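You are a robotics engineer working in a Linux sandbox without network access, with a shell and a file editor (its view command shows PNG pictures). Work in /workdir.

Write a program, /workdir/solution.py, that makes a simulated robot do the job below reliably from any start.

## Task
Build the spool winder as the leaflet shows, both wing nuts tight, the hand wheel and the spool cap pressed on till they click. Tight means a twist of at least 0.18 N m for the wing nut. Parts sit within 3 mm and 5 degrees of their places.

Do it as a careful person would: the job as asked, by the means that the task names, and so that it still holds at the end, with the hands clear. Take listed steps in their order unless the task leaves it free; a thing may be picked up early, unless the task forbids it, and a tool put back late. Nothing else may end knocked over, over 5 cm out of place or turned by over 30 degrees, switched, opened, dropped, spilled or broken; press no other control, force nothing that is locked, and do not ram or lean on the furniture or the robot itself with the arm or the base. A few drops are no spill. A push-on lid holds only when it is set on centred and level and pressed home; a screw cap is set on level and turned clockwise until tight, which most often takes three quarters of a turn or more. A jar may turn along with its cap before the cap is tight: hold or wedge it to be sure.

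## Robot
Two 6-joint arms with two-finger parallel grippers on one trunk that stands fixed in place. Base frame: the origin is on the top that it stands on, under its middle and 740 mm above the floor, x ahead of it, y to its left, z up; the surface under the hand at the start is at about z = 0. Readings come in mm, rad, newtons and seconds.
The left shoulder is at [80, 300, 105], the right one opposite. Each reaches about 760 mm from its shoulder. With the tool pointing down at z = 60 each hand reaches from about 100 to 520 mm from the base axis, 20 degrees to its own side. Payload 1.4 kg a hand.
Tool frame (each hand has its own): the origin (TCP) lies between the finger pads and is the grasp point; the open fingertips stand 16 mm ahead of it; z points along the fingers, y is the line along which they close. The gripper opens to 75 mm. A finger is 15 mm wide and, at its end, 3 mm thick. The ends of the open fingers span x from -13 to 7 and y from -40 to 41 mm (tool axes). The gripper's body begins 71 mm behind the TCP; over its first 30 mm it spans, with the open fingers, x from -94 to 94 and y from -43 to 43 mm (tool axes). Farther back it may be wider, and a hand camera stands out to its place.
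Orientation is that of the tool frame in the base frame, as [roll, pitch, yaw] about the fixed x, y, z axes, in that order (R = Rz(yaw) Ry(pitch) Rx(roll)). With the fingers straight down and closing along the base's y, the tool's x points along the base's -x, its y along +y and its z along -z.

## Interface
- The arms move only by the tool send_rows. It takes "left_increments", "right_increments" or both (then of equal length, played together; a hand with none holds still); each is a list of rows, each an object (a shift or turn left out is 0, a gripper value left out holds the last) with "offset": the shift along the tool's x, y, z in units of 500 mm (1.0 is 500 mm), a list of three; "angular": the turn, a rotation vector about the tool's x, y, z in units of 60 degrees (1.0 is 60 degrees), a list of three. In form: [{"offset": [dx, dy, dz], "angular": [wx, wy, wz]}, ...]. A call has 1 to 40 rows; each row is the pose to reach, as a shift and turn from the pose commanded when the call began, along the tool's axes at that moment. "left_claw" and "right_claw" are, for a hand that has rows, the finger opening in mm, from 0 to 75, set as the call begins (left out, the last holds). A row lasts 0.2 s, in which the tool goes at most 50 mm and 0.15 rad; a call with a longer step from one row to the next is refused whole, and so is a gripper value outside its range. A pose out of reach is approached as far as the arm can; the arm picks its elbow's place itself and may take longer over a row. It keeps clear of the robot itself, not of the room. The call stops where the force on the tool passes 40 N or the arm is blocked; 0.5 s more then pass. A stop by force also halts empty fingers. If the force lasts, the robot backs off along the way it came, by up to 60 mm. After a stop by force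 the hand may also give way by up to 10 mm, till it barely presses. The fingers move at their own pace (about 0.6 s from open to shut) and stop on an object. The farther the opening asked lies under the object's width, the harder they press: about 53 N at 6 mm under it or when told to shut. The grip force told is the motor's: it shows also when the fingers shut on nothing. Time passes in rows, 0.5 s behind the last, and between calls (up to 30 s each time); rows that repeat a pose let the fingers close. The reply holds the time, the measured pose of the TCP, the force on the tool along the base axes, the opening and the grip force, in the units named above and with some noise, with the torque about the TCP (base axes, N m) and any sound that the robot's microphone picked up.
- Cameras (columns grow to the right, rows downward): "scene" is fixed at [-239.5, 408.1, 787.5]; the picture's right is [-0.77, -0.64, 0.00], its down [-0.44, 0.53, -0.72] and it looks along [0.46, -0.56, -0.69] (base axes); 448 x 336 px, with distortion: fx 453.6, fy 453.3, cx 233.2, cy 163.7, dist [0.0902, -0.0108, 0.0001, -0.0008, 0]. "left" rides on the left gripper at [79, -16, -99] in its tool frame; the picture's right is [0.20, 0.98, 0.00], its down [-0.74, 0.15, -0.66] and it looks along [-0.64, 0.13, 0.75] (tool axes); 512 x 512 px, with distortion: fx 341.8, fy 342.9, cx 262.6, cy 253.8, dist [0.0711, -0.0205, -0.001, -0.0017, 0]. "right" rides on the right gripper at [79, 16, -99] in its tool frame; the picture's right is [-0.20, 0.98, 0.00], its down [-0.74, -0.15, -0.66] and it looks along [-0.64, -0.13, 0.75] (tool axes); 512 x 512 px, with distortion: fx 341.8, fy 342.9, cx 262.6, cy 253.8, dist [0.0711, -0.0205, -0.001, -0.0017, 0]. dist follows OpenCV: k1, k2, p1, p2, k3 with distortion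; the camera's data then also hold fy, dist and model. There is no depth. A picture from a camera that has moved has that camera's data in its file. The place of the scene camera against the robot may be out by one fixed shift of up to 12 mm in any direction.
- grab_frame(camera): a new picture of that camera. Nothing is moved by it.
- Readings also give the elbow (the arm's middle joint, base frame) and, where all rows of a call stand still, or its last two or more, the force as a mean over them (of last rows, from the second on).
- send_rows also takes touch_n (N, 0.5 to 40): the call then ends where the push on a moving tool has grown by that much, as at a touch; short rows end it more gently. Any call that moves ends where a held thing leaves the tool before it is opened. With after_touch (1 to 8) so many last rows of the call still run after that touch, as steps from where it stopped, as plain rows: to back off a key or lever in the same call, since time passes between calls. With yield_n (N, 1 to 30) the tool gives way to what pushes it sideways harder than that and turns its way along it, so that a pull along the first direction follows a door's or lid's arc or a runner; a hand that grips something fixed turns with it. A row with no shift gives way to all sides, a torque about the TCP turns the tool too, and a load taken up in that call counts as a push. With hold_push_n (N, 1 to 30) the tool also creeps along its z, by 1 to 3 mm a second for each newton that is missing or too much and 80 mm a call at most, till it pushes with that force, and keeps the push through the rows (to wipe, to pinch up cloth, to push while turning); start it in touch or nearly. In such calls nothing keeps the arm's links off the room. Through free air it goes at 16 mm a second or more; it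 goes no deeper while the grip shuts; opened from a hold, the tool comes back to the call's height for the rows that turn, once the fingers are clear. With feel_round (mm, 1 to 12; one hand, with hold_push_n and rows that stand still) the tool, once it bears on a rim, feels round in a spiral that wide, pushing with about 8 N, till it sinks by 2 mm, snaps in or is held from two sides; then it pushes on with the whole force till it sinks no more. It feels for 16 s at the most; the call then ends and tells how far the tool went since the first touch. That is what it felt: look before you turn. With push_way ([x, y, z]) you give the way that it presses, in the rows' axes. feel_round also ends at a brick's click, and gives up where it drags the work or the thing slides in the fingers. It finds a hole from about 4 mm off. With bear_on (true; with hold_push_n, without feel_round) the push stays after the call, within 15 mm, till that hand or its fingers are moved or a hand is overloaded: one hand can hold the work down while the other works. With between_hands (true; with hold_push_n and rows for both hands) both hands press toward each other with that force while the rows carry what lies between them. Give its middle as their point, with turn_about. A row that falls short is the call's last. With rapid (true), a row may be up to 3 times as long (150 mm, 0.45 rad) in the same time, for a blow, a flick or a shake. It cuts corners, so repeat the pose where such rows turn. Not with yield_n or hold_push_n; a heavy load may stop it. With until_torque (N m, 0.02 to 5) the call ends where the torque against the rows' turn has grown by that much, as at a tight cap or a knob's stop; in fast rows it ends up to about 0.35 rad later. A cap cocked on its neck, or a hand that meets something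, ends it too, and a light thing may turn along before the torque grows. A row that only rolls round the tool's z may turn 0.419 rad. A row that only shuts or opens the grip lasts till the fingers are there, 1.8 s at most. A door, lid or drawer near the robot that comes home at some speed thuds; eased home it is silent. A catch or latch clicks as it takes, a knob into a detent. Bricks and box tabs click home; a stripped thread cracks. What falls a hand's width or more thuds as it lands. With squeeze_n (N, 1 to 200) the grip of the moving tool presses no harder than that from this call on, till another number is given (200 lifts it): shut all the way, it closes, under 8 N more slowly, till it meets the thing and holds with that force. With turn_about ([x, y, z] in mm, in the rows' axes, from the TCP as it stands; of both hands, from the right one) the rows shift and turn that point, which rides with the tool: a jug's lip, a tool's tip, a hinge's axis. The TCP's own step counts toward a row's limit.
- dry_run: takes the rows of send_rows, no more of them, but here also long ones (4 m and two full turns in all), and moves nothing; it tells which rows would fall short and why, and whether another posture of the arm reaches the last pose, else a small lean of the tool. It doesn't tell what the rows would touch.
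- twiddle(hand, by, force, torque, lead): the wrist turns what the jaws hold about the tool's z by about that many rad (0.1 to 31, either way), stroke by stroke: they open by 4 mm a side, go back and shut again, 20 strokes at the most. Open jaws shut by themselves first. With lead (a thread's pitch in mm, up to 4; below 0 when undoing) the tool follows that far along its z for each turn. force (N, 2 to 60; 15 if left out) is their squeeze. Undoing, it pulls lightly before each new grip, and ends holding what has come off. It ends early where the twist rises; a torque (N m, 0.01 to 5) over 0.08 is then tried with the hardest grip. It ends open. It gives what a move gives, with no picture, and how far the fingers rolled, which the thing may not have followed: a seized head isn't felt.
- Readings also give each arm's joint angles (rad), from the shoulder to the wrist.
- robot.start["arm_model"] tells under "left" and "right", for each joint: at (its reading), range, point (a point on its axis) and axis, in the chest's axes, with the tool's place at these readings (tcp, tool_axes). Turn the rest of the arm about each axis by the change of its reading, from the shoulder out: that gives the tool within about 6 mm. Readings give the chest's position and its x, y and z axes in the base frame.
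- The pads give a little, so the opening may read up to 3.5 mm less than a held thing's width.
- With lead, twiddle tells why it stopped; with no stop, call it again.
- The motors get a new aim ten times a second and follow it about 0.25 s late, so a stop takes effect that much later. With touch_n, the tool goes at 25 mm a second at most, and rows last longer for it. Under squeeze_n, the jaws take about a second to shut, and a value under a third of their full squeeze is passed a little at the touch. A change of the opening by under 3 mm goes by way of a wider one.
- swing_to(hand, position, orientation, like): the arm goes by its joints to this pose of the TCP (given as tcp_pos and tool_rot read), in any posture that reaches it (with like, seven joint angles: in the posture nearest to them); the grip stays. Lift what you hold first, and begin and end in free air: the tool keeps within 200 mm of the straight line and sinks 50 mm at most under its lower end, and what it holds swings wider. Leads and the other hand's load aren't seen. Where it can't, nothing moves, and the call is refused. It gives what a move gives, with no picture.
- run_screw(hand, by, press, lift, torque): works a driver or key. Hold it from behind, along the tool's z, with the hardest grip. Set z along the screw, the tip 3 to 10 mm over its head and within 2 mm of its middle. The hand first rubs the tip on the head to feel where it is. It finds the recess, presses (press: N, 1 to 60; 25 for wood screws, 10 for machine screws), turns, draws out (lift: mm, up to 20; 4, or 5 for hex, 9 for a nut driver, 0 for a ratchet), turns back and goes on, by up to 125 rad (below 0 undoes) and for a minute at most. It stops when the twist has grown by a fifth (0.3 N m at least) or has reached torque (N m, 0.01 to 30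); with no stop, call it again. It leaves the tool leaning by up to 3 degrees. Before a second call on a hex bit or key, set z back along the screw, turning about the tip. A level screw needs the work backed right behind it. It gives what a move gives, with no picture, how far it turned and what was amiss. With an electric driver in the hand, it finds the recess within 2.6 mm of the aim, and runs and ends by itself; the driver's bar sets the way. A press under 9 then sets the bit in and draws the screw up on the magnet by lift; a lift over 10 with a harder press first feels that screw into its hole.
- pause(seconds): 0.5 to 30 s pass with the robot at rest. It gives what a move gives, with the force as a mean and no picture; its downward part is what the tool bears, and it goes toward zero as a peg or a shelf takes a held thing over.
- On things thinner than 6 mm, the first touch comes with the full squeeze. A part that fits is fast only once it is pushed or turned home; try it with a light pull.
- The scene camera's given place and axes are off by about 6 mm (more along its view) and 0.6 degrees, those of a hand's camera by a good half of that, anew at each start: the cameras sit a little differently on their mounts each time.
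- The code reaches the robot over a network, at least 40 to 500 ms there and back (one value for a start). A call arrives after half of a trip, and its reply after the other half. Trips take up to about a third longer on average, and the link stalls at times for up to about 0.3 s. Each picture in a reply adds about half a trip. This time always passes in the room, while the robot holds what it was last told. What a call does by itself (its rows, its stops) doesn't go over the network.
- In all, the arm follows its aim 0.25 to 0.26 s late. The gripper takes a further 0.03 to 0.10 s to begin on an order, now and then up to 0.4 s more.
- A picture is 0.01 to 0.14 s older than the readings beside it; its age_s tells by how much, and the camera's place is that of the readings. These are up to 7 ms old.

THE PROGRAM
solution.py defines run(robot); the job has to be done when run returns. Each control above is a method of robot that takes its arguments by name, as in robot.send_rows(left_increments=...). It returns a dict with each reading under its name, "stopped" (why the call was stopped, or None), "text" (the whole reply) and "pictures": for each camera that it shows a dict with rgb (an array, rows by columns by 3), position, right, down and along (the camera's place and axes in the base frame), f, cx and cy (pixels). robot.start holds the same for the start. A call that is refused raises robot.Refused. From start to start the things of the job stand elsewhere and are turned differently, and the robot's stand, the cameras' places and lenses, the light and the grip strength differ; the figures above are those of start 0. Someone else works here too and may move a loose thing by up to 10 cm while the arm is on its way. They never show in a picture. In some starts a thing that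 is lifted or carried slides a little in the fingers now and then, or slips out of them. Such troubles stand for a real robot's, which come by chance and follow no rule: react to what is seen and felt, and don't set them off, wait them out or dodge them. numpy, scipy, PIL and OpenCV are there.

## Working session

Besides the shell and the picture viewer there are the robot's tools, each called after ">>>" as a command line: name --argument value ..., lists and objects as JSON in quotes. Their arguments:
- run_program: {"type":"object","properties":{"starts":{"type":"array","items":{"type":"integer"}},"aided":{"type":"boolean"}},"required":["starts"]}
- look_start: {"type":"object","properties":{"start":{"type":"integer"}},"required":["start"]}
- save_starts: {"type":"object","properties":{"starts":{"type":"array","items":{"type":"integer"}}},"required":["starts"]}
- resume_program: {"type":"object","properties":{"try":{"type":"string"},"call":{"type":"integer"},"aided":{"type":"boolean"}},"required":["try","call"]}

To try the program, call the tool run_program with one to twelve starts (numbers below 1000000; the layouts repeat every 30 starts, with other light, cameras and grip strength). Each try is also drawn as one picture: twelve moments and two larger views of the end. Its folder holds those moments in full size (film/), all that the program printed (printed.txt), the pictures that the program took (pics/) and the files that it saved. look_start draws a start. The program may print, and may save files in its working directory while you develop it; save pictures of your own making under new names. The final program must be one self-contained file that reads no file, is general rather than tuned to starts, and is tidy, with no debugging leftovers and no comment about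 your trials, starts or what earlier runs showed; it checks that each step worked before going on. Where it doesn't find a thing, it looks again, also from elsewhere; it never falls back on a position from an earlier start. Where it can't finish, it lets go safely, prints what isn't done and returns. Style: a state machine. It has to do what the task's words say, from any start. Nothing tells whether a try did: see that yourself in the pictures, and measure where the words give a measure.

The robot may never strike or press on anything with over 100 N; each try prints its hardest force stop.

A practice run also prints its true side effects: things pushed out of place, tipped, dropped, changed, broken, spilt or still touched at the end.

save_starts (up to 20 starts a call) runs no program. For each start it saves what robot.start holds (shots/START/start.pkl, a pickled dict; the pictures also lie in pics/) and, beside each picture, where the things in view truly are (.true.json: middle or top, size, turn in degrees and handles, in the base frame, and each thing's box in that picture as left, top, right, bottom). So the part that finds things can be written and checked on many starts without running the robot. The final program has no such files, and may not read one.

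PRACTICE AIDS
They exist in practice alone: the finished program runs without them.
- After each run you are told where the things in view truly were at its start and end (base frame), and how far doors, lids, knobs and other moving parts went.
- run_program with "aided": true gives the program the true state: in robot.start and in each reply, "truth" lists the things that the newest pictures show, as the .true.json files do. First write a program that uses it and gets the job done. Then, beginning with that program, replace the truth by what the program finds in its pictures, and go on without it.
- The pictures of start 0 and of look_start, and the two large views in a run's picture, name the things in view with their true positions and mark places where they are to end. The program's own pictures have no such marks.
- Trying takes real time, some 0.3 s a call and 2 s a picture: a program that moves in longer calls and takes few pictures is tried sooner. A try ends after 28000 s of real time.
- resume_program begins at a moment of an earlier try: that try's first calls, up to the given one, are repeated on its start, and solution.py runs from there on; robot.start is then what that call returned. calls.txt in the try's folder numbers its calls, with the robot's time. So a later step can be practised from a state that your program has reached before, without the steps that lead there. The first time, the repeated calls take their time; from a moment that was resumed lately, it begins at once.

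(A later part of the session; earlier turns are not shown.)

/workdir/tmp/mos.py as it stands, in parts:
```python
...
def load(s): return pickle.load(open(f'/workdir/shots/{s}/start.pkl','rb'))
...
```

View /workdir/tmp/m1.png

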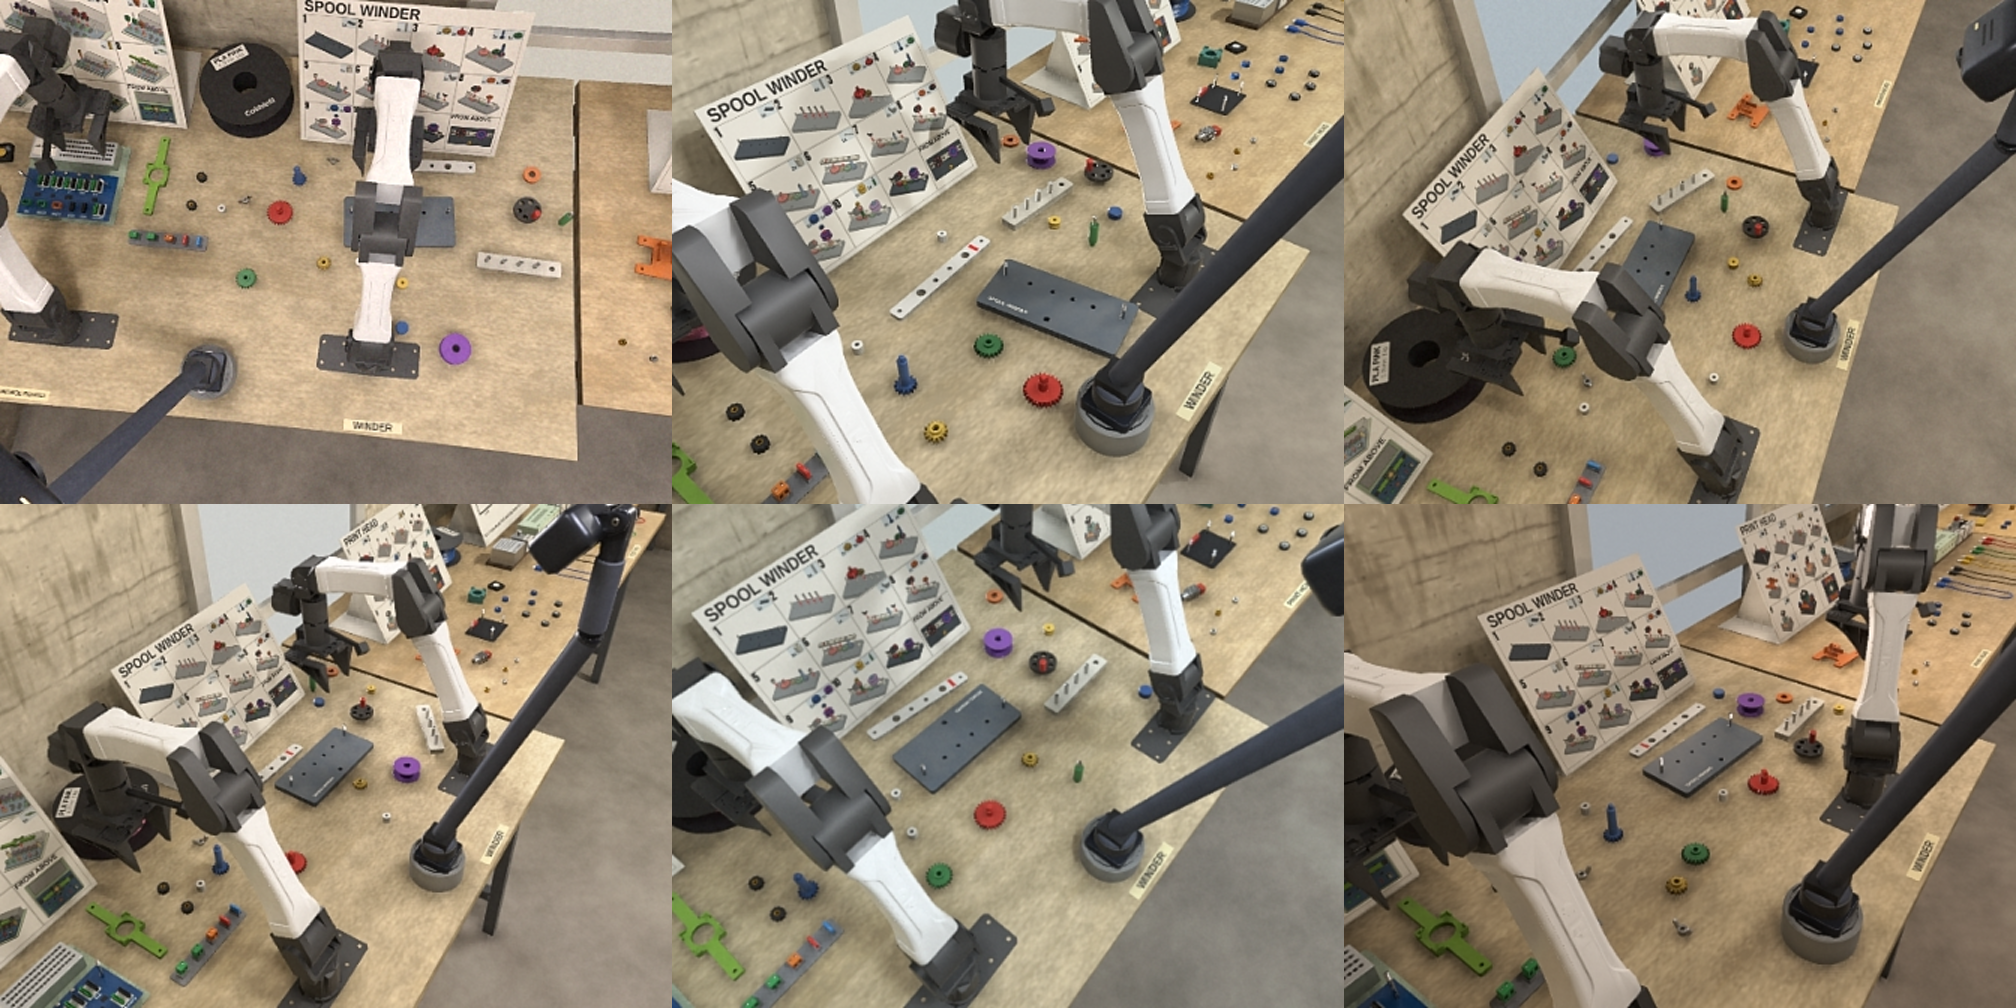

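View /workdir/tmp/m3.png

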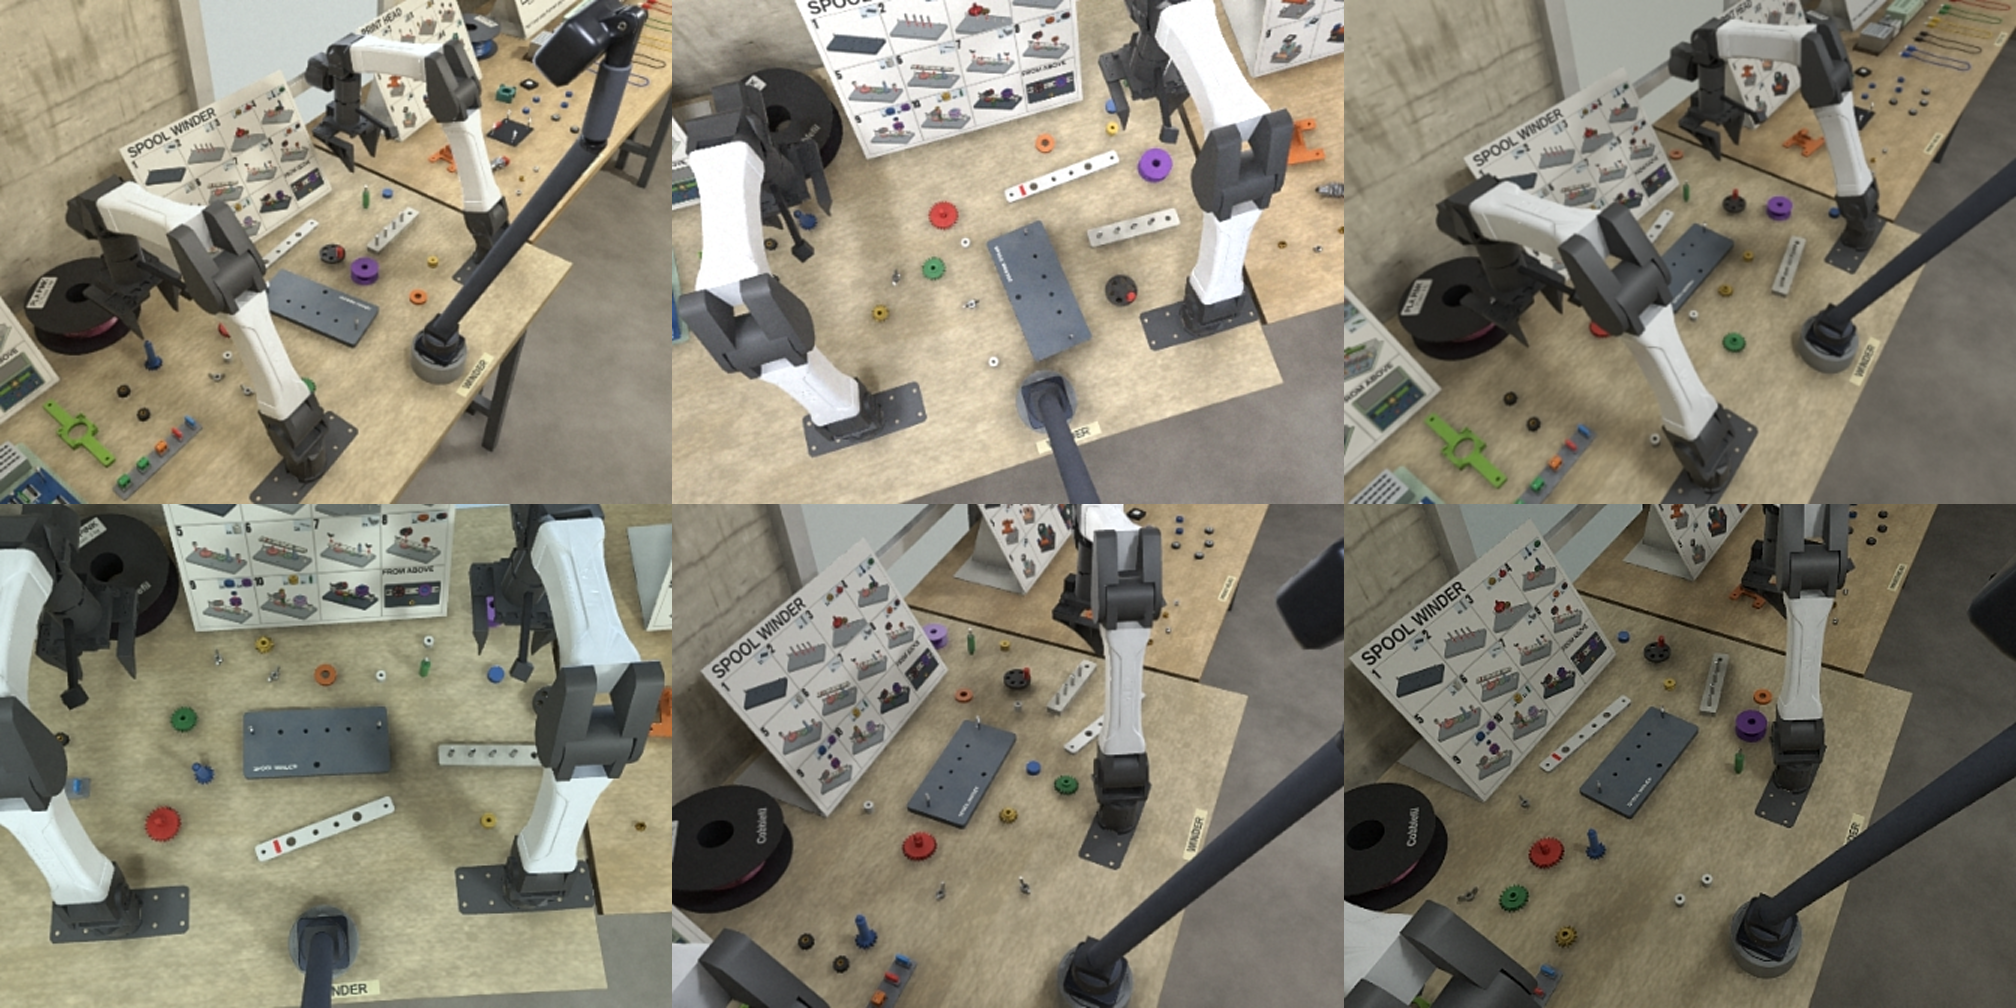

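```bash
cd /workdir && cat > solution.py <<'E'
import numpy as np, pickle, os, sys, time
from scipy.spatial.transform import Rotation as Rot
def run(robot):
    print(os.getcwd(), os.listdir('.'), [a for a in dir(robot) if not a.startswith('_')])
    for t in robot.start['truth']: print(t)
    D=np.diag([-1.,1,-1])
    R=Rot.from_euler('y',-45,degrees=True).as_matrix()@D
    e=Rot.from_matrix(R).as_euler('xyz')
    n=np.array([-.89,0,.45]); u=np.array([.45,0,.89])
    first=True
    for h in (230,140,50):
        for y in (-260,-160,-60,40):
            tgt=np.array([510,y,0])+u*h
            cam=tgt+n*190
            p=cam-R@np.array([79,16,-99])
            try:
                r=robot.swing_to(hand='right',position=p.tolist(),orientation=e.tolist())
                if first: print(r['text']); print(r.keys())
                r=robot.grab_frame(camera='right')
                if first: print(r['text']); print(r.keys())
                first=False
            except robot.Refused as ex: print('refused',h,y,ex)
E
```

```text
(no output)
```

>>> run_program --starts '[0]' --aided true

```text
start 0: the program ran to its end; ended at 12 s after 20 calls; force stops 0; side effects: none; picture: runs/004_start0/film.png
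truly, at the start (base frame, mm): winder base middle [348.0, -108.0, 23.0], turned -88.0 degrees; steel axle middle [255.0, -291.0, 21.0], turned -90.0 degrees; steel axle middle [255.0, -323.0, 21.0], turned -90.0 degrees; steel axle middle [255.0, -355.0, 21.0], turned -90.0 degrees; steel axle middle [255.0, -387.0, 21.0], turned -90.0 degrees; crank gear middle [166.0, 103.0, 18.0], turned 139.0 degrees; large idler gear middle [158.0, -46.0, 8.0], turned -79.0 degrees; spindle gear middle [266.0, 78.0, 33.0], turned 154.0 degrees; winder pillar middle [224.0, -83.0, 8.0], turned 45.0 degrees; winder pillar middle [422.0, 224.0, 8.0], turned -81.0 degrees; winder bridge middle [458.0, -188.0, 4.0], turned -80.0 degrees; empty sample spool middle [170.0, -282.0, 13.0], turned 92.0 degrees; guide post middle [227.0, -144.0, 32.0], turned 21.0 degrees; guide roller middle [395.0, -380.0, 7.0], turned 172.0 degrees; wing nut middle [422.0, 63.0, 8.0], turned -149.0 degrees; wing nut middle [414.0, 111.0, 8.0], turned -40.0 degrees
truly, at the end (base frame, mm): winder base middle [348.0, -108.0, 23.0], turned -88.0 degrees; steel axle middle [255.0, -291.0, 21.0], turned -90.0 degrees; steel axle middle [255.0, -323.0, 21.0], turned -90.0 degrees; steel axle middle [255.0, -355.0, 21.0], turned -90.0 degrees; steel axle middle [255.0, -387.0, 21.0], turned -90.0 degrees; crank gear middle [166.0, 103.0, 18.0], turned 139.0 degrees; large idler gear middle [158.0, -46.0, 8.0], turned -79.0 degrees; spindle gear middle [266.0, 78.0, 33.0], turned 154.0 degrees; winder pillar middle [224.0, -83.0, 8.0], turned 45.0 degrees; winder pillar middle [422.0, 224.0, 8.0], turned -81.0 degrees; winder bridge middle [458.0, -188.0, 4.0], turned -80.0 degrees; empty sample spool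 middle [170.0, -282.0, 13.0], turned 92.0 degrees; guide post middle [227.0, -144.0, 32.0], turned 21.0 degrees; guide roller middle [395.0, -380.0, 7.0], turned 172.0 degrees; wing nut middle [422.0, 63.0, 8.0], turned -149.0 degrees; wing nut middle [414.0, 111.0, 8.0], turned -40.0 degrees
31.0, 67.0], 'yaw': 154.0, 'tilt': 0, 'foot_top_z': [0.0, 67.0]}
{'name': 'winder pillar', 'centre': [224.0, -83.0, 8.0], 'size': [16.0, 16.0, 16.0], 'yaw': 45.0, 'tilt': 0, 'foot_top_z': [0.0, 16.0]}
{'name': 'winder pillar', 'centre': [422.0, 224.0, 8.0], 'size': [16.0, 16.0, 16.0], 'yaw': -81.0, 'tilt': 0, 'foot_top_z': [0.0, 16.0]}
{'name': 'winder bridge', 'centre': [458.0, -188.0, 4.0], 'size': [222.0, 26.0, 8.0], 'yaw': -80.0, 'tilt': 0, 'foot_top_z': [0.0, 8.0]}
{'name': 'empty sample spool', 'centre': [170.0, -282.0, 13.0], 'size': [58.0, 58.0, 26.0], 'yaw': 92.0, 'tilt': 0, 'foot_top_z': [0.0, 26.0]}
{'name': 'guide post', 'centre': [227.0, -144.0, 32.0], 'size': [16.0, 16.0, 64.0], 'yaw': 21.0, 'tilt': 0, 'foot_top_z': [0.0, 64.0]}
{'name': 'guide roller', 'centre': [395.0, -380.0, 7.0], 'size': [22.0, 22.0, 14.0], 'yaw': 172.0, 'tilt': 0, 'foot_top_z': [0.0, 14.0]}
{'name': 'wing nut', 'centre': [422.0, 63.0, 8.0], 'size': [31.0, 14.0, 16.0], 'yaw': -149.0, 'tilt': 0, 'foot_top_z': [0.0, 16.0]}
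{'name': 'wing nut', 'centre': [414.0, 111.0, 8.0], 'size': [31.0, 14.0, 16.0], 'yaw': -40.0, 'tilt': 0, 'foot_top_z': [0.0, 16.0]}
t: 1.3
left_tcp_pos: [397.1, 295.5, 118.3]
left_tool_rot: [-3.133, -0.014, -3.142]
left_force: [-0.7, -0.2, 0.2]
left_torque: [0.0, 0.0, 0.01]
left_gripper_width: 75.1
left_gripper_force: 0.0
left_joint angles: [0.009, 0.442, 0.0, 1.314, 1.401, 1.562, 0.01]
left_elbow: [192.9, 299.1, 344.1]
right_tcp_pos: [567.2, -277.2, 276.3]
right_tool_rot: [-3.141, 0.78, -3.138]
right_force: [-4.2, -0.7, -1.2]
right_torque: [0.02, 0.03, 0.04]
right_gripper_width: 75.1
right_gripper_force: 0.1
right_joint angles: [0.054, 0.623, 0.0, 0.506, 1.232, 1.606, 0.035]
right_elbow: [234.0, -291.0, 319.1]
chest position: [-0.0, -0.2, 105.0]
chest axes: [[1.0, 0.0, 0.0], [0.0, 1.0, 0.0], [0.0, 0.0, 1.0]]
dict_keys(['stopped', 'text', 't', 'left_tcp_pos', 'left_tool_rot', 'left_force', 'left_torque', 'left_gripper_width', 'left_gripper_force', 'left_joint angles', 'left_elbow', 'right_tcp_pos', 'right_tool_rot', 'right_force', 'right_torque', 'right_gripper_width', 'right_gripper_force', 'right_joint angles', 'right_elbow', 'chest position', 'chest axes', 'truth', 'pictures'])
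taken
dict_keys(['stopped', 'text', 'taken', 'truth', 'pictures'])
refused 230 -160 it found no way there; nothing moved
refused 230 -60 it found no way there; nothing moved
refused 230 40 it found no way there; nothing moved
refused 140 40 it found no way there; nothing moved
```

```bash
cd /workdir && ls -R runs/004_start0; head -c 600 runs/004_start0/printed.txt; cat runs/004_start0/calls.txt; python3 -c "
import cv2,glob,numpy as np
fs=sorted(glob.glob('runs/004_start0/pics/*right.png'))[-8:]
ims=[cv2.imread(f)[::-1,::-1] for f in fs]
cv2.imwrite('tmp/a.png',np.vstack([np.hstack(ims[:4]),np.hstack(ims[4:])]))"
```

```text
runs/004_start0:
calls.txt
film
film.png
pics
printed.txt
solution.py

runs/004_start0/film:
00_0s.png
01_0s.png
02_6s.png
03_6s.png
04_6s.png
05_6s.png
06_11s.png
07_11s.png
08_11s.png
09_11s.png
10_12s.png
11_12s.png

runs/004_start0/pics:
000_left.json
000_left.png
000_right.json
000_right.png
000_scene.json
000_scene.png
002_right.json
002_right.png
007_right.json
007_right.png
009_right.json
009_right.png
012_right.json
012_right.png
015_right.json
015_right.png
017_right.json
017_right.png
019_right.json
019_right.png
022_right.json
022_right.png
/workdir/runs/004_start0 ['.link', 'solution.py', 'printed.txt', 'pics'] ['Refused', 'start']
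{'name': 'winder base', 'centre': [348.0, -108.0, 23.0], 'size': [230.0, 108.0, 45.0], 'yaw': -88.0, 'tilt': 0, 'foot_top_z': [0.0, 45.0]}
{'name': 'steel axle', 'centre': [255.0, -291.0, 21.0], 'size': [8.0, 8.0, 34.0], 'yaw': -90.0, 'tilt': 0, 'foot_top_z': [4.0, 38.0]}
{'name': 'steel axle', 'centre': [255.0, -323.0, 21.0], 'size': [8.0, 8.0, 34.0], 'yaw': -90.0, 'tilt': 0, 'foot_top_z': [4.0, 38.0]}
{'name': 'steel axle', 'centre': [255.0, -355.0, 21.0], 'size': [8.0, 8.0, 34.0], 'yaw': -90.0, 'ti1 1.3 s swing_to
2 1.4 s grab_frame
3 3.4 s swing_to
4 3.5 s grab_frame
5 4.6 s swing_to
6 4.7 s grab_frame
7 5.8 s swing_to
8 6.0 s grab_frame
9 7.6 s swing_to
10 7.8 s grab_frame
11 8.9 s swing_to
12 9.0 s grab_frame
13 10.1 s swing_to
14 10.3 s grab_frame
15 11.5 s swing_to
16 11.6 s grab_frame
```

View /workdir/tmp/a.png

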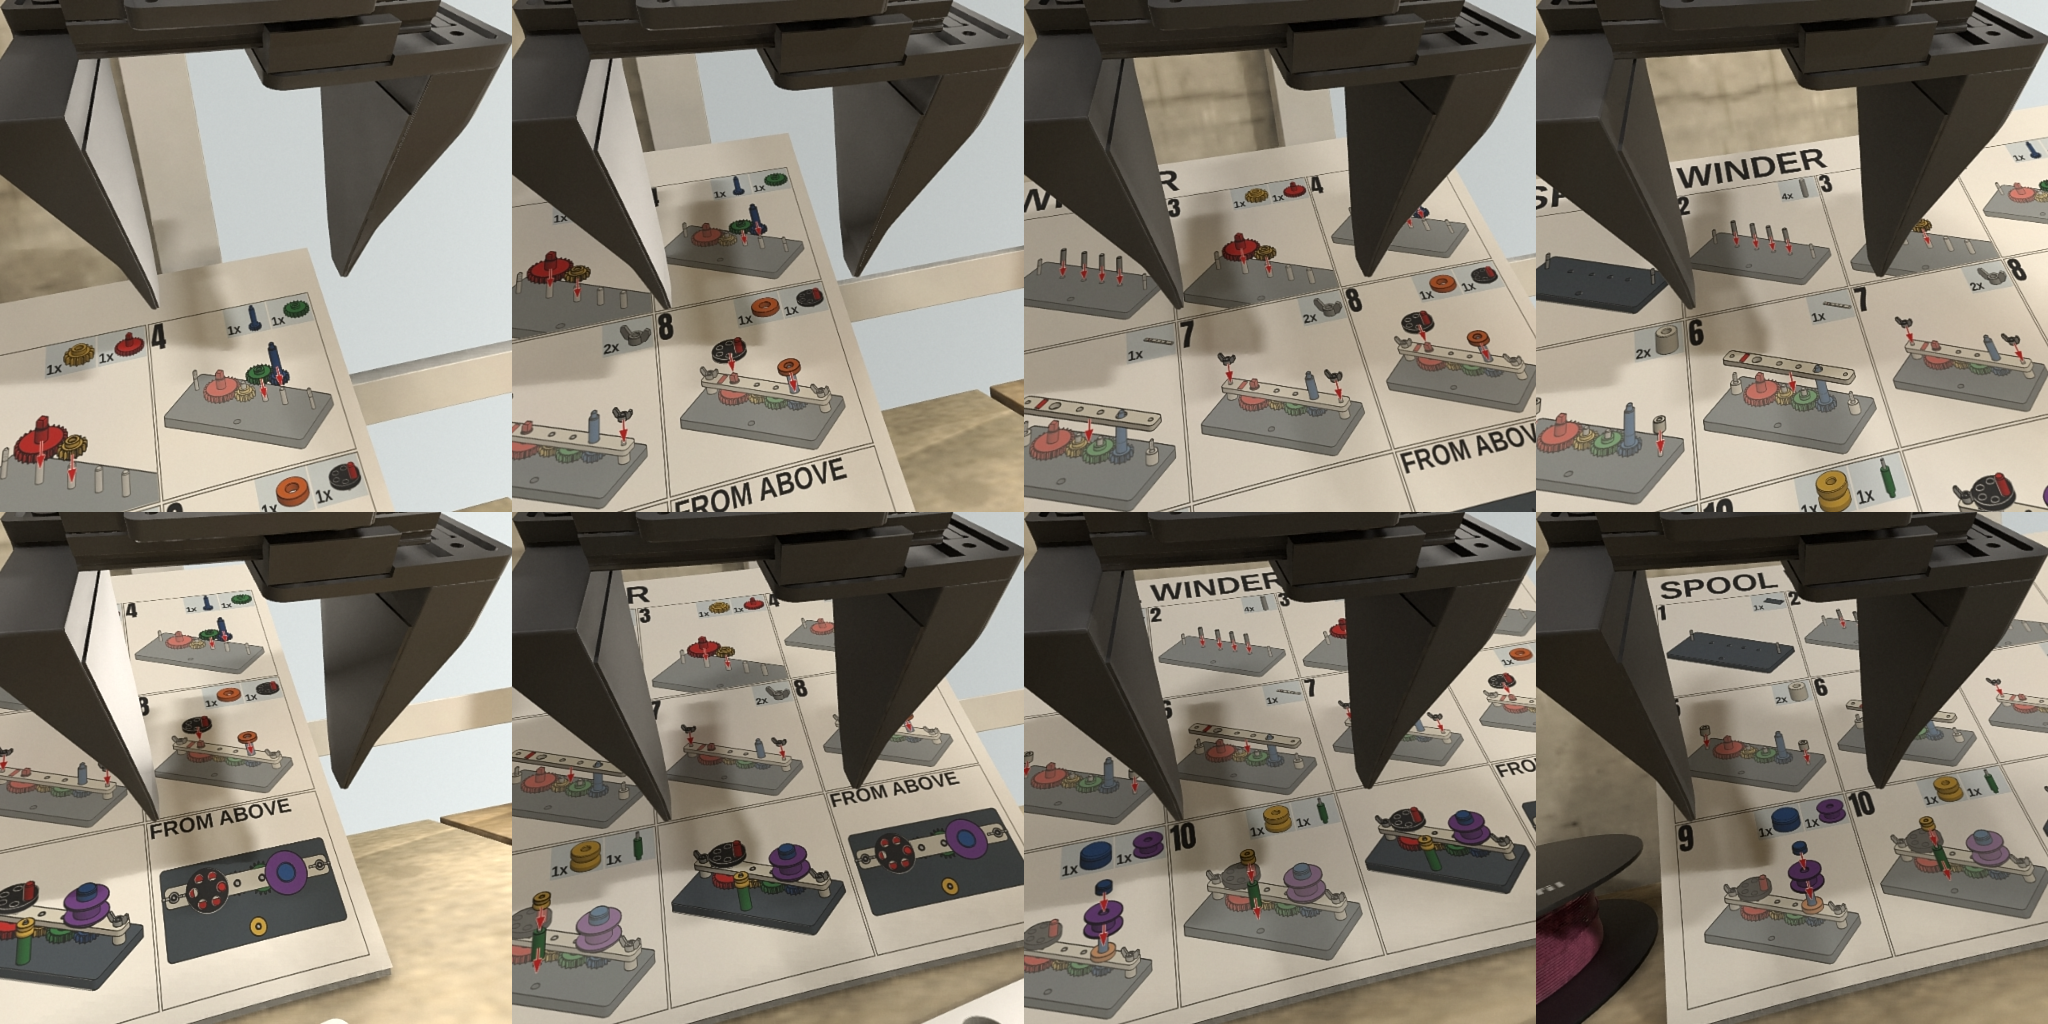

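```bash
mkdir -p /workdir/dev && cd /workdir
cat > tmp/am.py <<'E'
import pickle,numpy as np
from scipy.spatial.transform import Rotation as Rot
np.set_printoptions(precision=3,suppress=True,linewidth=150)
for s in (0,2,5):
  d=pickle.load(open(f'shots/{s}/start.pkl','rb'))
  for h in ('left','right'):
    m=d['arm_model'][h]
    q=np.array([0,0,0,np.pi/2,np.pi/2,np.pi/2,0])
    T=np.eye(4); out=[]
    for i in range(7):
        a=np.array(m['axis'][i]);p=np.array(m['point'][i])
        if i==2: continue
        out.append(np.r_[T[:3,:3]@p+T[:3,3],T[:3,:3]@a])
        R=Rot.from_rotvec(a/np.linalg.norm(a)*(q[i]-m['at'][i])).as_matrix()
        E=np.eye(4);E[:3,:3]=R;E[:3,3]=p-R@p
        T=T@E
    if s==0: print(np.array(out))
    print(s,h,T[:3,:3]@m['tcp']+T[:3,3],(T[:3,:3]@np.array(m['tool_axes']).T).ravel())
    R=Rot.from_euler('xyz',d[h+'_tool_rot']).as_matrix(); p=d['pictures'][h]
    print('   cam',R.T@(p['position']-d[h+'_tcp_pos']),R.T@p['right'],R.T@p['down'],R.T@p['along'])
E
python3 tmp/am.py
```

```text
[[ 60.    300.    -40.9     0.      0.     -1.   ]
 [ 80.001 299.964   0.     -0.      1.      0.   ]
 [ 79.98  299.987 264.017  -0.      1.     -0.   ]
 [325.049 299.953 324.002  -0.      1.     -0.   ]
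 [364.473 299.968 250.038   1.     -0.     -0.   ]
 [324.956 300.017 214.79    0.     -0.      1.   ]]
0 left [280.967 299.993  83.763] [-1. -0. -0. -0.  1.  0.  0.  0. -1.]
   cam [ 79.033 -17.235 -99.792] [0.204 0.979 0.002] [-0.738  0.155 -0.657] [-0.643  0.132  0.754]
[[  60.    -300.     -40.9      0.       0.       1.   ]
 [  80.001 -299.971    0.       0.       1.       0.   ]
 [  80.025 -299.964  264.041    0.       1.       0.   ]
 [ 325.013 -300.016  324.047    0.       1.       0.   ]
 [ 364.465 -300.032  250.001   -1.       0.      -0.   ]
 [ 325.001 -299.968  214.786   -0.       0.      -1.   ]]
0 right [ 280.985 -300.006   83.764] [-1.  0. -0.  0.  1.  0.  0. -0. -1.]
   cam [ 79.807  17.419 -98.608] [-0.202  0.979 -0.001] [-0.738 -0.153 -0.657] [-0.643 -0.133  0.754]
2 left [281.005 299.959  83.708] [-1. -0.  0. -0.  1. -0. -0.  0. -1.]
   cam [ 78.27  -15.485 -99.879] [ 0.203  0.979 -0.   ] [-0.738  0.152 -0.657] [-0.643  0.134  0.754]
2 right [ 281.043 -299.984   83.681] [-1.  0.  0.  0.  1.  0. -0.  0. -1.]
   cam [ 78.345  14.574 -96.061] [-0.203  0.979 -0.001] [-0.739 -0.153 -0.657] [-0.643 -0.133  0.754]
5 left [280.975 300.014  83.685] [-1.  0.  0.  0.  1. -0. -0. -0. -1.]
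   cam [ 78.698 -17.288 -99.973] [ 0.203  0.979 -0.001] [-0.739  0.152 -0.656] [-0.642  0.134  0.755]
5 right [ 281.019 -300.03    83.769] [-1.  0.  0. -0.  1.  0. -0.  0. -1.]
   cam [ 80.109  17.6   -98.304] [-0.202  0.979 -0.001] [-0.74  -0.153 -0.655] [-0.642 -0.132  0.755]
```

```bash
cd /workdir && cat > dev/kin.py <<'E'
import numpy as np
from scipy.spatial.transform import Rotation as Rot
SIDE={'left':1.0,'right':-1.0}
DOWN=np.diag([-1.,1,-1])
def rot(v): return Rot.from_rotvec(v).as_matrix()
def rx(a): c,s=np.cos(a),np.sin(a); return np.array([[1,0,0],[0,c,-s],[0,s,c]])
def ry(a): c,s=np.cos(a),np.sin(a); return np.array([[c,0,s],[0,1,0],[-s,0,c]])
def rz(a): c,s=np.cos(a),np.sin(a); return np.array([[c,-s,0],[s,c,0],[0,0,1]])
def pose(R=np.eye(3),p=(0,0,0)):
    T=np.eye(4);T[:3,:3]=R;T[:3,3]=p;return T
def inv(T): return pose(T[:3,:3].T,-T[:3,:3].T@T[:3,3])
LO=np.array([-2.583,-1.536,0.035,-1.536,0.035,-2.059]);HI=np.array([3.019,2.059,3.054,1.536,3.107,2.059])
def frames(hand,q):
    s=SIDE[hand]
    A=pose(rz(-s*q[0]),(60,300*s,105))
    B=A@pose(ry(q[1]),(20,0,0))
    C=B@pose(ry(q[2]-np.pi/2),(0,0,264))
    D=C@pose(ry(q[3]-np.pi/2),(245,0,60))
    E=D@pose(rx(s*(q[4]-np.pi/2)),(0,0,-74))
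    F=E@pose(rz(s*q[5]))
    return A,B,C,D,E,F,F@pose(DOWN,(-44,0,-166.25))
def fk(hand,q): return frames(hand,q)[-1]
def ik(hand,T):
    s=SIDE[hand]
    F=T@inv(pose(DOWN,(-44,0,-166.25)))
    w=F[:3,3]-(60,300*s,105)
    az=np.arctan2(w[1],w[0])
    M=rz(-az)@F[:3,:3]
    b=-np.arcsin(np.clip(M[1,2],-1,1)); a=np.arctan2(M[0,2],M[2,2]); c=np.arctan2(M[1,0],M[1,1])
    r=np.hypot(w[0],w[1])-20+74*np.sin(a); z=w[2]+74*np.cos(a)
    L=np.hypot(245,60); d2=r*r+z*z
    k=(d2-264**2-L*L)/(2*264*L)
    if abs(k)>1: return None
    e=np.arccos(k)
    q2=np.arctan2(r,z)-np.arctan2(L*np.sin(e),264+L*np.cos(e))
    q3=e+np.arctan2(60,245)
    return np.array([-s*az,q2,q3,a-q2-q3+np.pi,np.pi/2+s*b,s*c])
def margin(hand,T):
    q=ik(hand,T)
    return -1 if q is None else min((q-LO).min(),(HI-q).min(),q[2]-0.35)
def grip(yaw,tilt=0): return rz(yaw)@ry(-tilt)@DOWN
def joints(r,hand): return np.delete(np.array(r[hand+'_joint angles']),2)
def read(r,hand): return pose(Rot.from_euler('xyz',r[hand+'_tool_rot']).as_matrix(),r[hand+'_tcp_pos'])
E
cat > tmp/ws.py <<'E'
import sys; sys.path.insert(0,'dev')
from kin import *
import pickle
np.set_printoptions(precision=3,suppress=True,linewidth=150)
for s in (0,2):
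  d=pickle.load(open(f'shots/{s}/start.pkl','rb'))
  for h in SIDE: print(ik(h,read(d,h))-joints(d,h))
for tilt in (-15,0,10,20,35):
  for yaw in (0,45,90):
    o=[]
    for z in (10,40,70,100,130,160,200,250):
        rs=[r for r in range(0,750,5) if margin('right',pose(grip(np.radians(yaw),np.radians(tilt)),(60+r,-300,z)))>0.02]
        o.append(f'{z}:{min(rs)}-{max(rs)}' if rs else f'{z}:-')
    print(tilt,yaw,' '.join(o))
C={h:[] for h in SIDE}
for s in range(30):
  d=pickle.load(open(f'shots/{s}/start.pkl','rb'))
  for h in SIDE:
    T=read(d,h);p=d['pictures'][h]
    X=inv(T)@pose(np.array([p['right'],p['down'],p['along']]).T,p['position'])
    C[h].append(np.r_[X[:3,3],np.degrees(Rot.from_matrix(X[:3,:3]).as_rotvec()),p['f'],p['cx']])
for h in SIDE: print(np.mean(C[h],0),np.std(C[h],0))
import cv2
ims=[pickle.load(open(f'shots/{s}/start.pkl','rb'))['pictures'][h]['rgb'][...,::-1] for h in SIDE for s in (1,2,3,22)]
cv2.imwrite('tmp/a.png',np.vstack([np.hstack(ims[:4]),np.hstack(ims[4:])]))
E
python3 tmp/ws.py
```

```text
[-0.001 -0.001  0.     0.001  0.002 -0.   ]
[ 0.    -0.     0.    -0.     0.002  0.   ]
[-0.    -0.     0.001  0.    -0.     0.001]
[ 0.001  0.002 -0.002  0.001  0.     0.   ]
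-15 0 10:0-385 40:0-360 70:5-330 100:50-285 130:- 160:- 200:- 250:-
-15 45 10:0-420 40:0-400 70:5-370 100:55-330 130:135-255 160:- 200:- 250:-
-15 90 10:0-505 40:0-490 70:10-470 100:75-445 130:125-410 160:195-345 200:- 250:-
0 0 10:0-465 40:0-450 70:15-430 100:40-405 130:80-370 160:140-310 200:- 250:-
0 45 10:0-480 40:0-465 70:20-445 100:50-420 130:85-380 160:150-320 200:- 250:-
0 90 10:0-510 40:0-495 70:40-475 100:75-450 130:115-410 160:175-350 200:- 250:-
10 0 10:0-510 40:10-500 70:20-485 100:40-470 130:65-445 160:100-410 200:175-335 250:-
10 45 10:0-510 40:10-500 70:30-485 100:50-465 130:75-435 160:115-400 200:225-290 250:-
10 90 10:0-510 40:30-495 70:55-475 100:85-445 130:120-410 160:185-345 200:- 250:-
20 0 10:20-550 40:20-545 70:30-530 100:40-515 130:55-500 160:75-480 200:115-440 250:220-335
20 45 10:30-540 40:35-530 70:45-520 100:60-505 130:80-485 160:105-455 200:160-400 250:-
20 90 10:35-505 40:55-490 70:75-470 100:105-440 130:145-400 160:225-320 200:- 250:-
35 0 10:85-620 40:70-610 70:60-600 100:60-585 130:60-570 160:60-555 200:75-525 250:115-480
35 45 10:60-585 40:70-575 70:85-565 100:95-550 130:110-535 160:125-520 200:150-490 250:210-420
35 90 10:145-495 40:145-480 70:145-455 100:150-420 130:210-365 160:- 200:- 250:-
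[ 78.998 -16.341 -99.818 -34.334 -27.963  74.698 341.8   262.6  ] [0.574 0.597 0.172 0.071 0.066 0.056 0.    0.   ]
[ 78.912  16.325 -98.387 -29.511 -36.227  96.821 341.8   262.6  ] [1.07  1.066 0.488 0.066 0.095 0.049 0.    0.   ]
```

View /workdir/tmp/a.png

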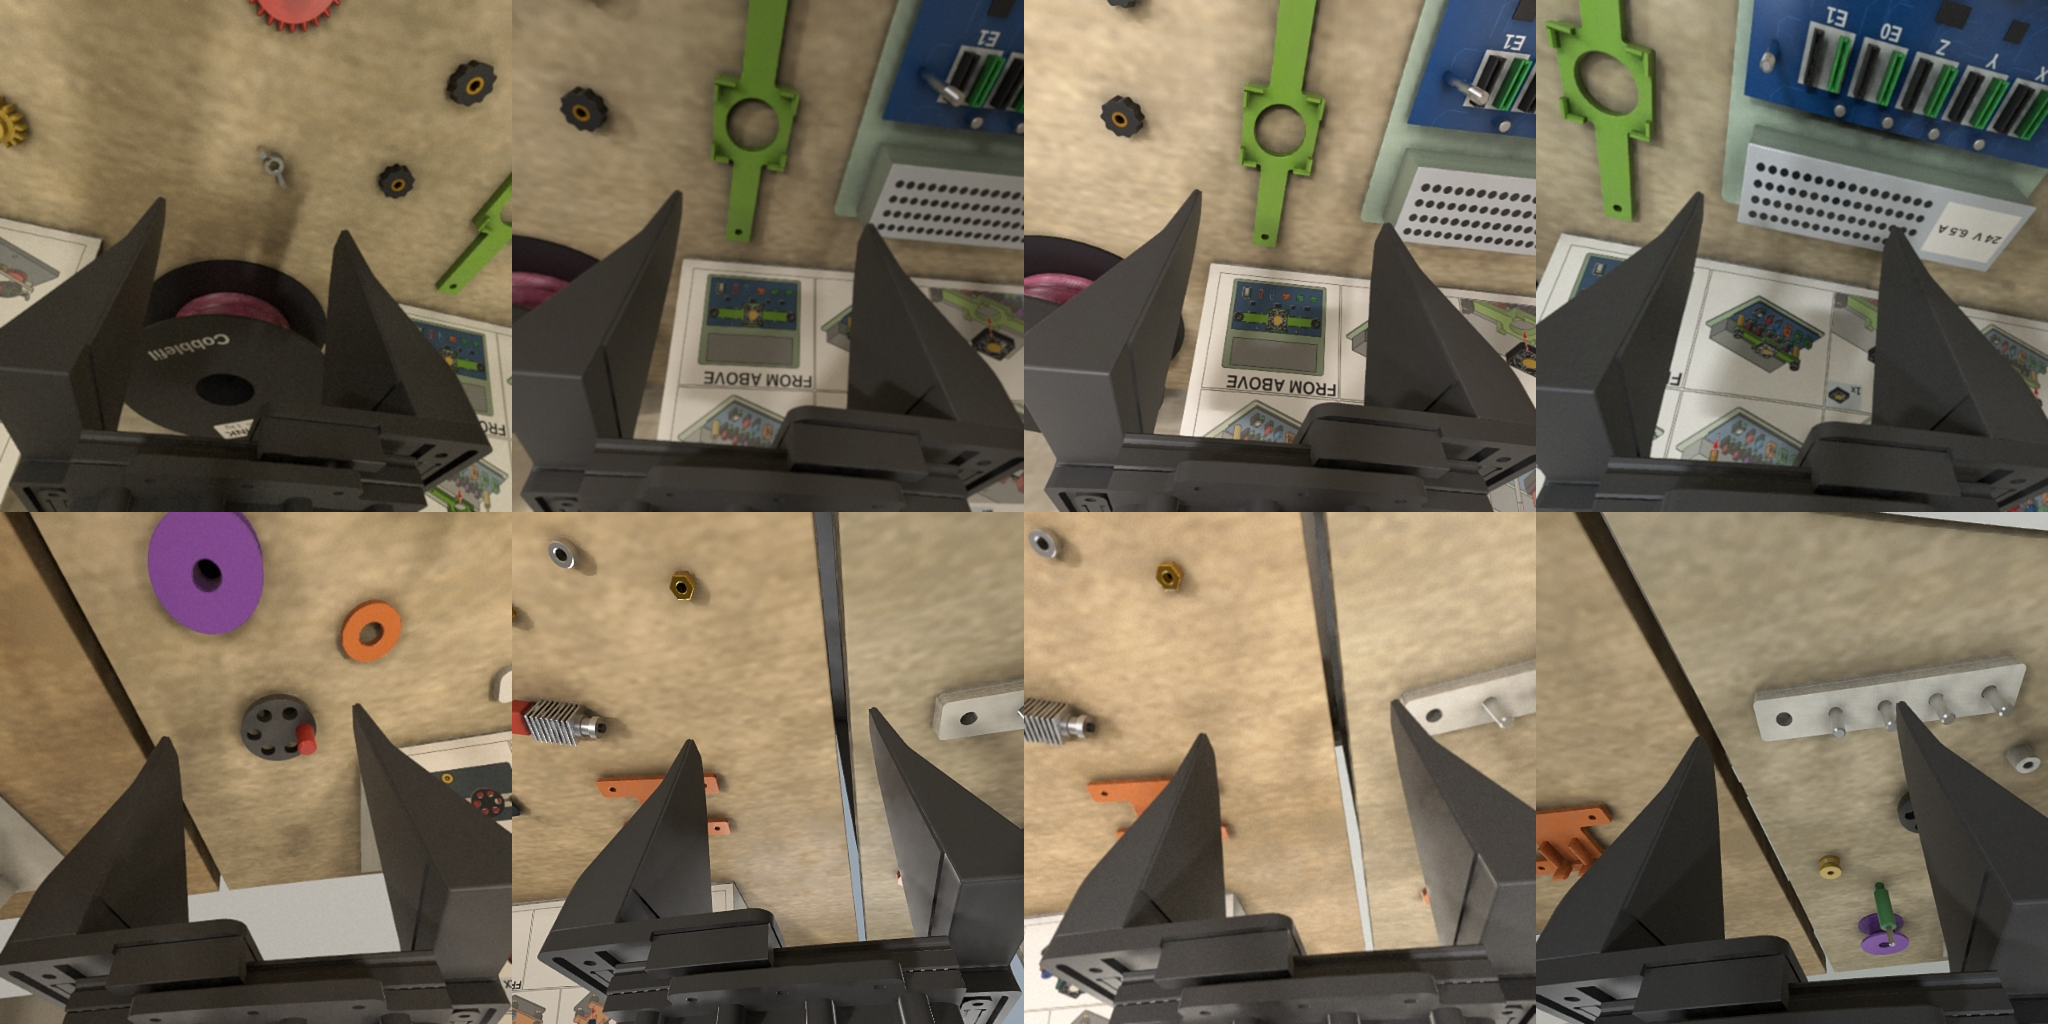

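```bash
cd /workdir && cat > dev/mo.py <<'E'
from kin import *
import pickle,time
np.set_printoptions(precision=2,suppress=True,linewidth=170)
def rv(R): return Rot.from_matrix(R).as_rotvec()
class Arm:
    def __init__(s,robot,hand,log):
        s.robot=robot;s.hand=hand;s.r=robot.start;s.cmd=read(s.r,hand);s.log=log
    def swing(s,T):
        q=ik(s.hand,T)
        s.r=s.robot.swing_to(hand=s.hand,position=T[:3,3].tolist(),orientation=Rot.from_matrix(T[:3,:3]).as_euler('xyz').tolist(),like=np.insert(q,2,0).tolist())
        s.cmd=T.copy(); s.note('swing'); return s.r
    def note(s,k):
        s.log.append(dict(kind=k,hand=s.hand,cmd=s.cmd.copy(),r={a:b for a,b in s.r.items() if a!='pictures'}))
    def rows(s,Ts,claw=None,**kw):
        rows=[]
        for T in Ts:
            D=inv(s.cmd)@T
            rows.append(dict(offset=(D[:3,3]/500).tolist(),angular=(rv(D[:3,:3])/(np.pi/3)).tolist()))
        kw[s.hand+'_increments']=rows
        if claw is not None: kw[s.hand+'_claw']=claw
        s.r=s.robot.send_rows(**kw); s.cmd=Ts[-1].copy(); s.note('rows'); return s.r
    def move(s,T,v=40,hold=0,**kw):
        d=T[:3,3]-s.cmd[:3,3]; w=rv(T[:3,:3]@s.cmd[:3,:3].T)
        n=max(1,int(np.ceil(max(np.linalg.norm(d)/v,np.linalg.norm(w)/.14))))
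        return s.rows([pose(rot(w*i/n)@s.cmd[:3,:3],s.cmd[:3,3]+d*i/n) for i in range(1,n+1)]+[T]*hold,**kw)
    def shift(s,d,**kw): return s.move(pose(p=d)@s.cmd,**kw)
    def T(s): return read(s.r,s.hand)
    def F(s): return np.array(s.r[s.hand+'_force'])
    def show(s,tag=''):
        print(tag,'t',s.r['t'],'read-cmd',s.T()[:3,3]-s.cmd[:3,3],np.degrees(rv(s.T()[:3,:3]@s.cmd[:3,:3].T)),'dq mrad',1000*(joints(s.r,s.hand)-ik(s.hand,s.cmd)),'F',s.F(),s.r[s.hand+'_torque'],'w',s.r[s.hand+'_gripper_width'],s.r['stopped'])
    def pic(s,tag='',cam=None):
        cam=cam or s.hand
        g=s.robot.grab_frame(camera=cam)
        s.log.append(dict(kind='pic',tag=tag,hand=s.hand,cam=cam,cmd=s.cmd.copy(),r={a:b for a,b in s.r.items() if a!='pictures'},pic=dict(g['pictures'][cam]),truth=g.get('truth')))
        return g
E
cat > solution.py <<'E'
import sys; sys.path.insert(0,'/workdir/dev')
from mo import *
def run(robot):
    log=[]
    try: go(robot,log)
    finally: pickle.dump(log,open('log.pkl','wb'))
def go(robot,log):
    a=Arm(robot,'right',log)
    b=[t for t in robot.start['truth'] if t['name']=='winder base'][0]
    c=np.array(b['centre']);c[2]=0
    az=np.arctan2(c[1]+300,c[0]-60)
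    t0=time.time()
    a.swing(pose(grip(az),c+(0,0,110)));a.show(); print(time.time()-t0)
    a.pic(); print(time.time()-t0)
    r=a.shift((0,0,-40));a.show(); print(r['text'],r['pictures'].keys(),type(r['pictures']),time.time()-t0)
    a.pic()
    for ax in range(3):
        for d in (1,1,2,4,-1,-1,-2,-4):
            a.shift(rz(az)[:,ax]*d);a.show(f'{ax} {d}');a.pic(f'small {ax} {d}')
    for ax in range(3):
        for d in (1,3,-1,-3):
            a.move(a.cmd@pose(rot(np.eye(3)[ax]*np.radians(d))));a.show(f'r{ax} {d}');a.pic(f'rot {ax} {d}')
    rng=np.random.default_rng(0)
    n=0
    while n<30:
        T=pose(grip(az+rng.uniform(-1.7,1.7),rng.uniform(-.2,.4)),c+(rng.uniform(-40,40),rng.uniform(-60,60),rng.uniform(75,140)))
        if margin('right',T)<.08: continue
        if n%2: a.swing(T)
        else: a.move(T)
        a.show('big');a.pic('big');n+=1
    print(time.time()-t0)
E
```

```text
(no output)
```

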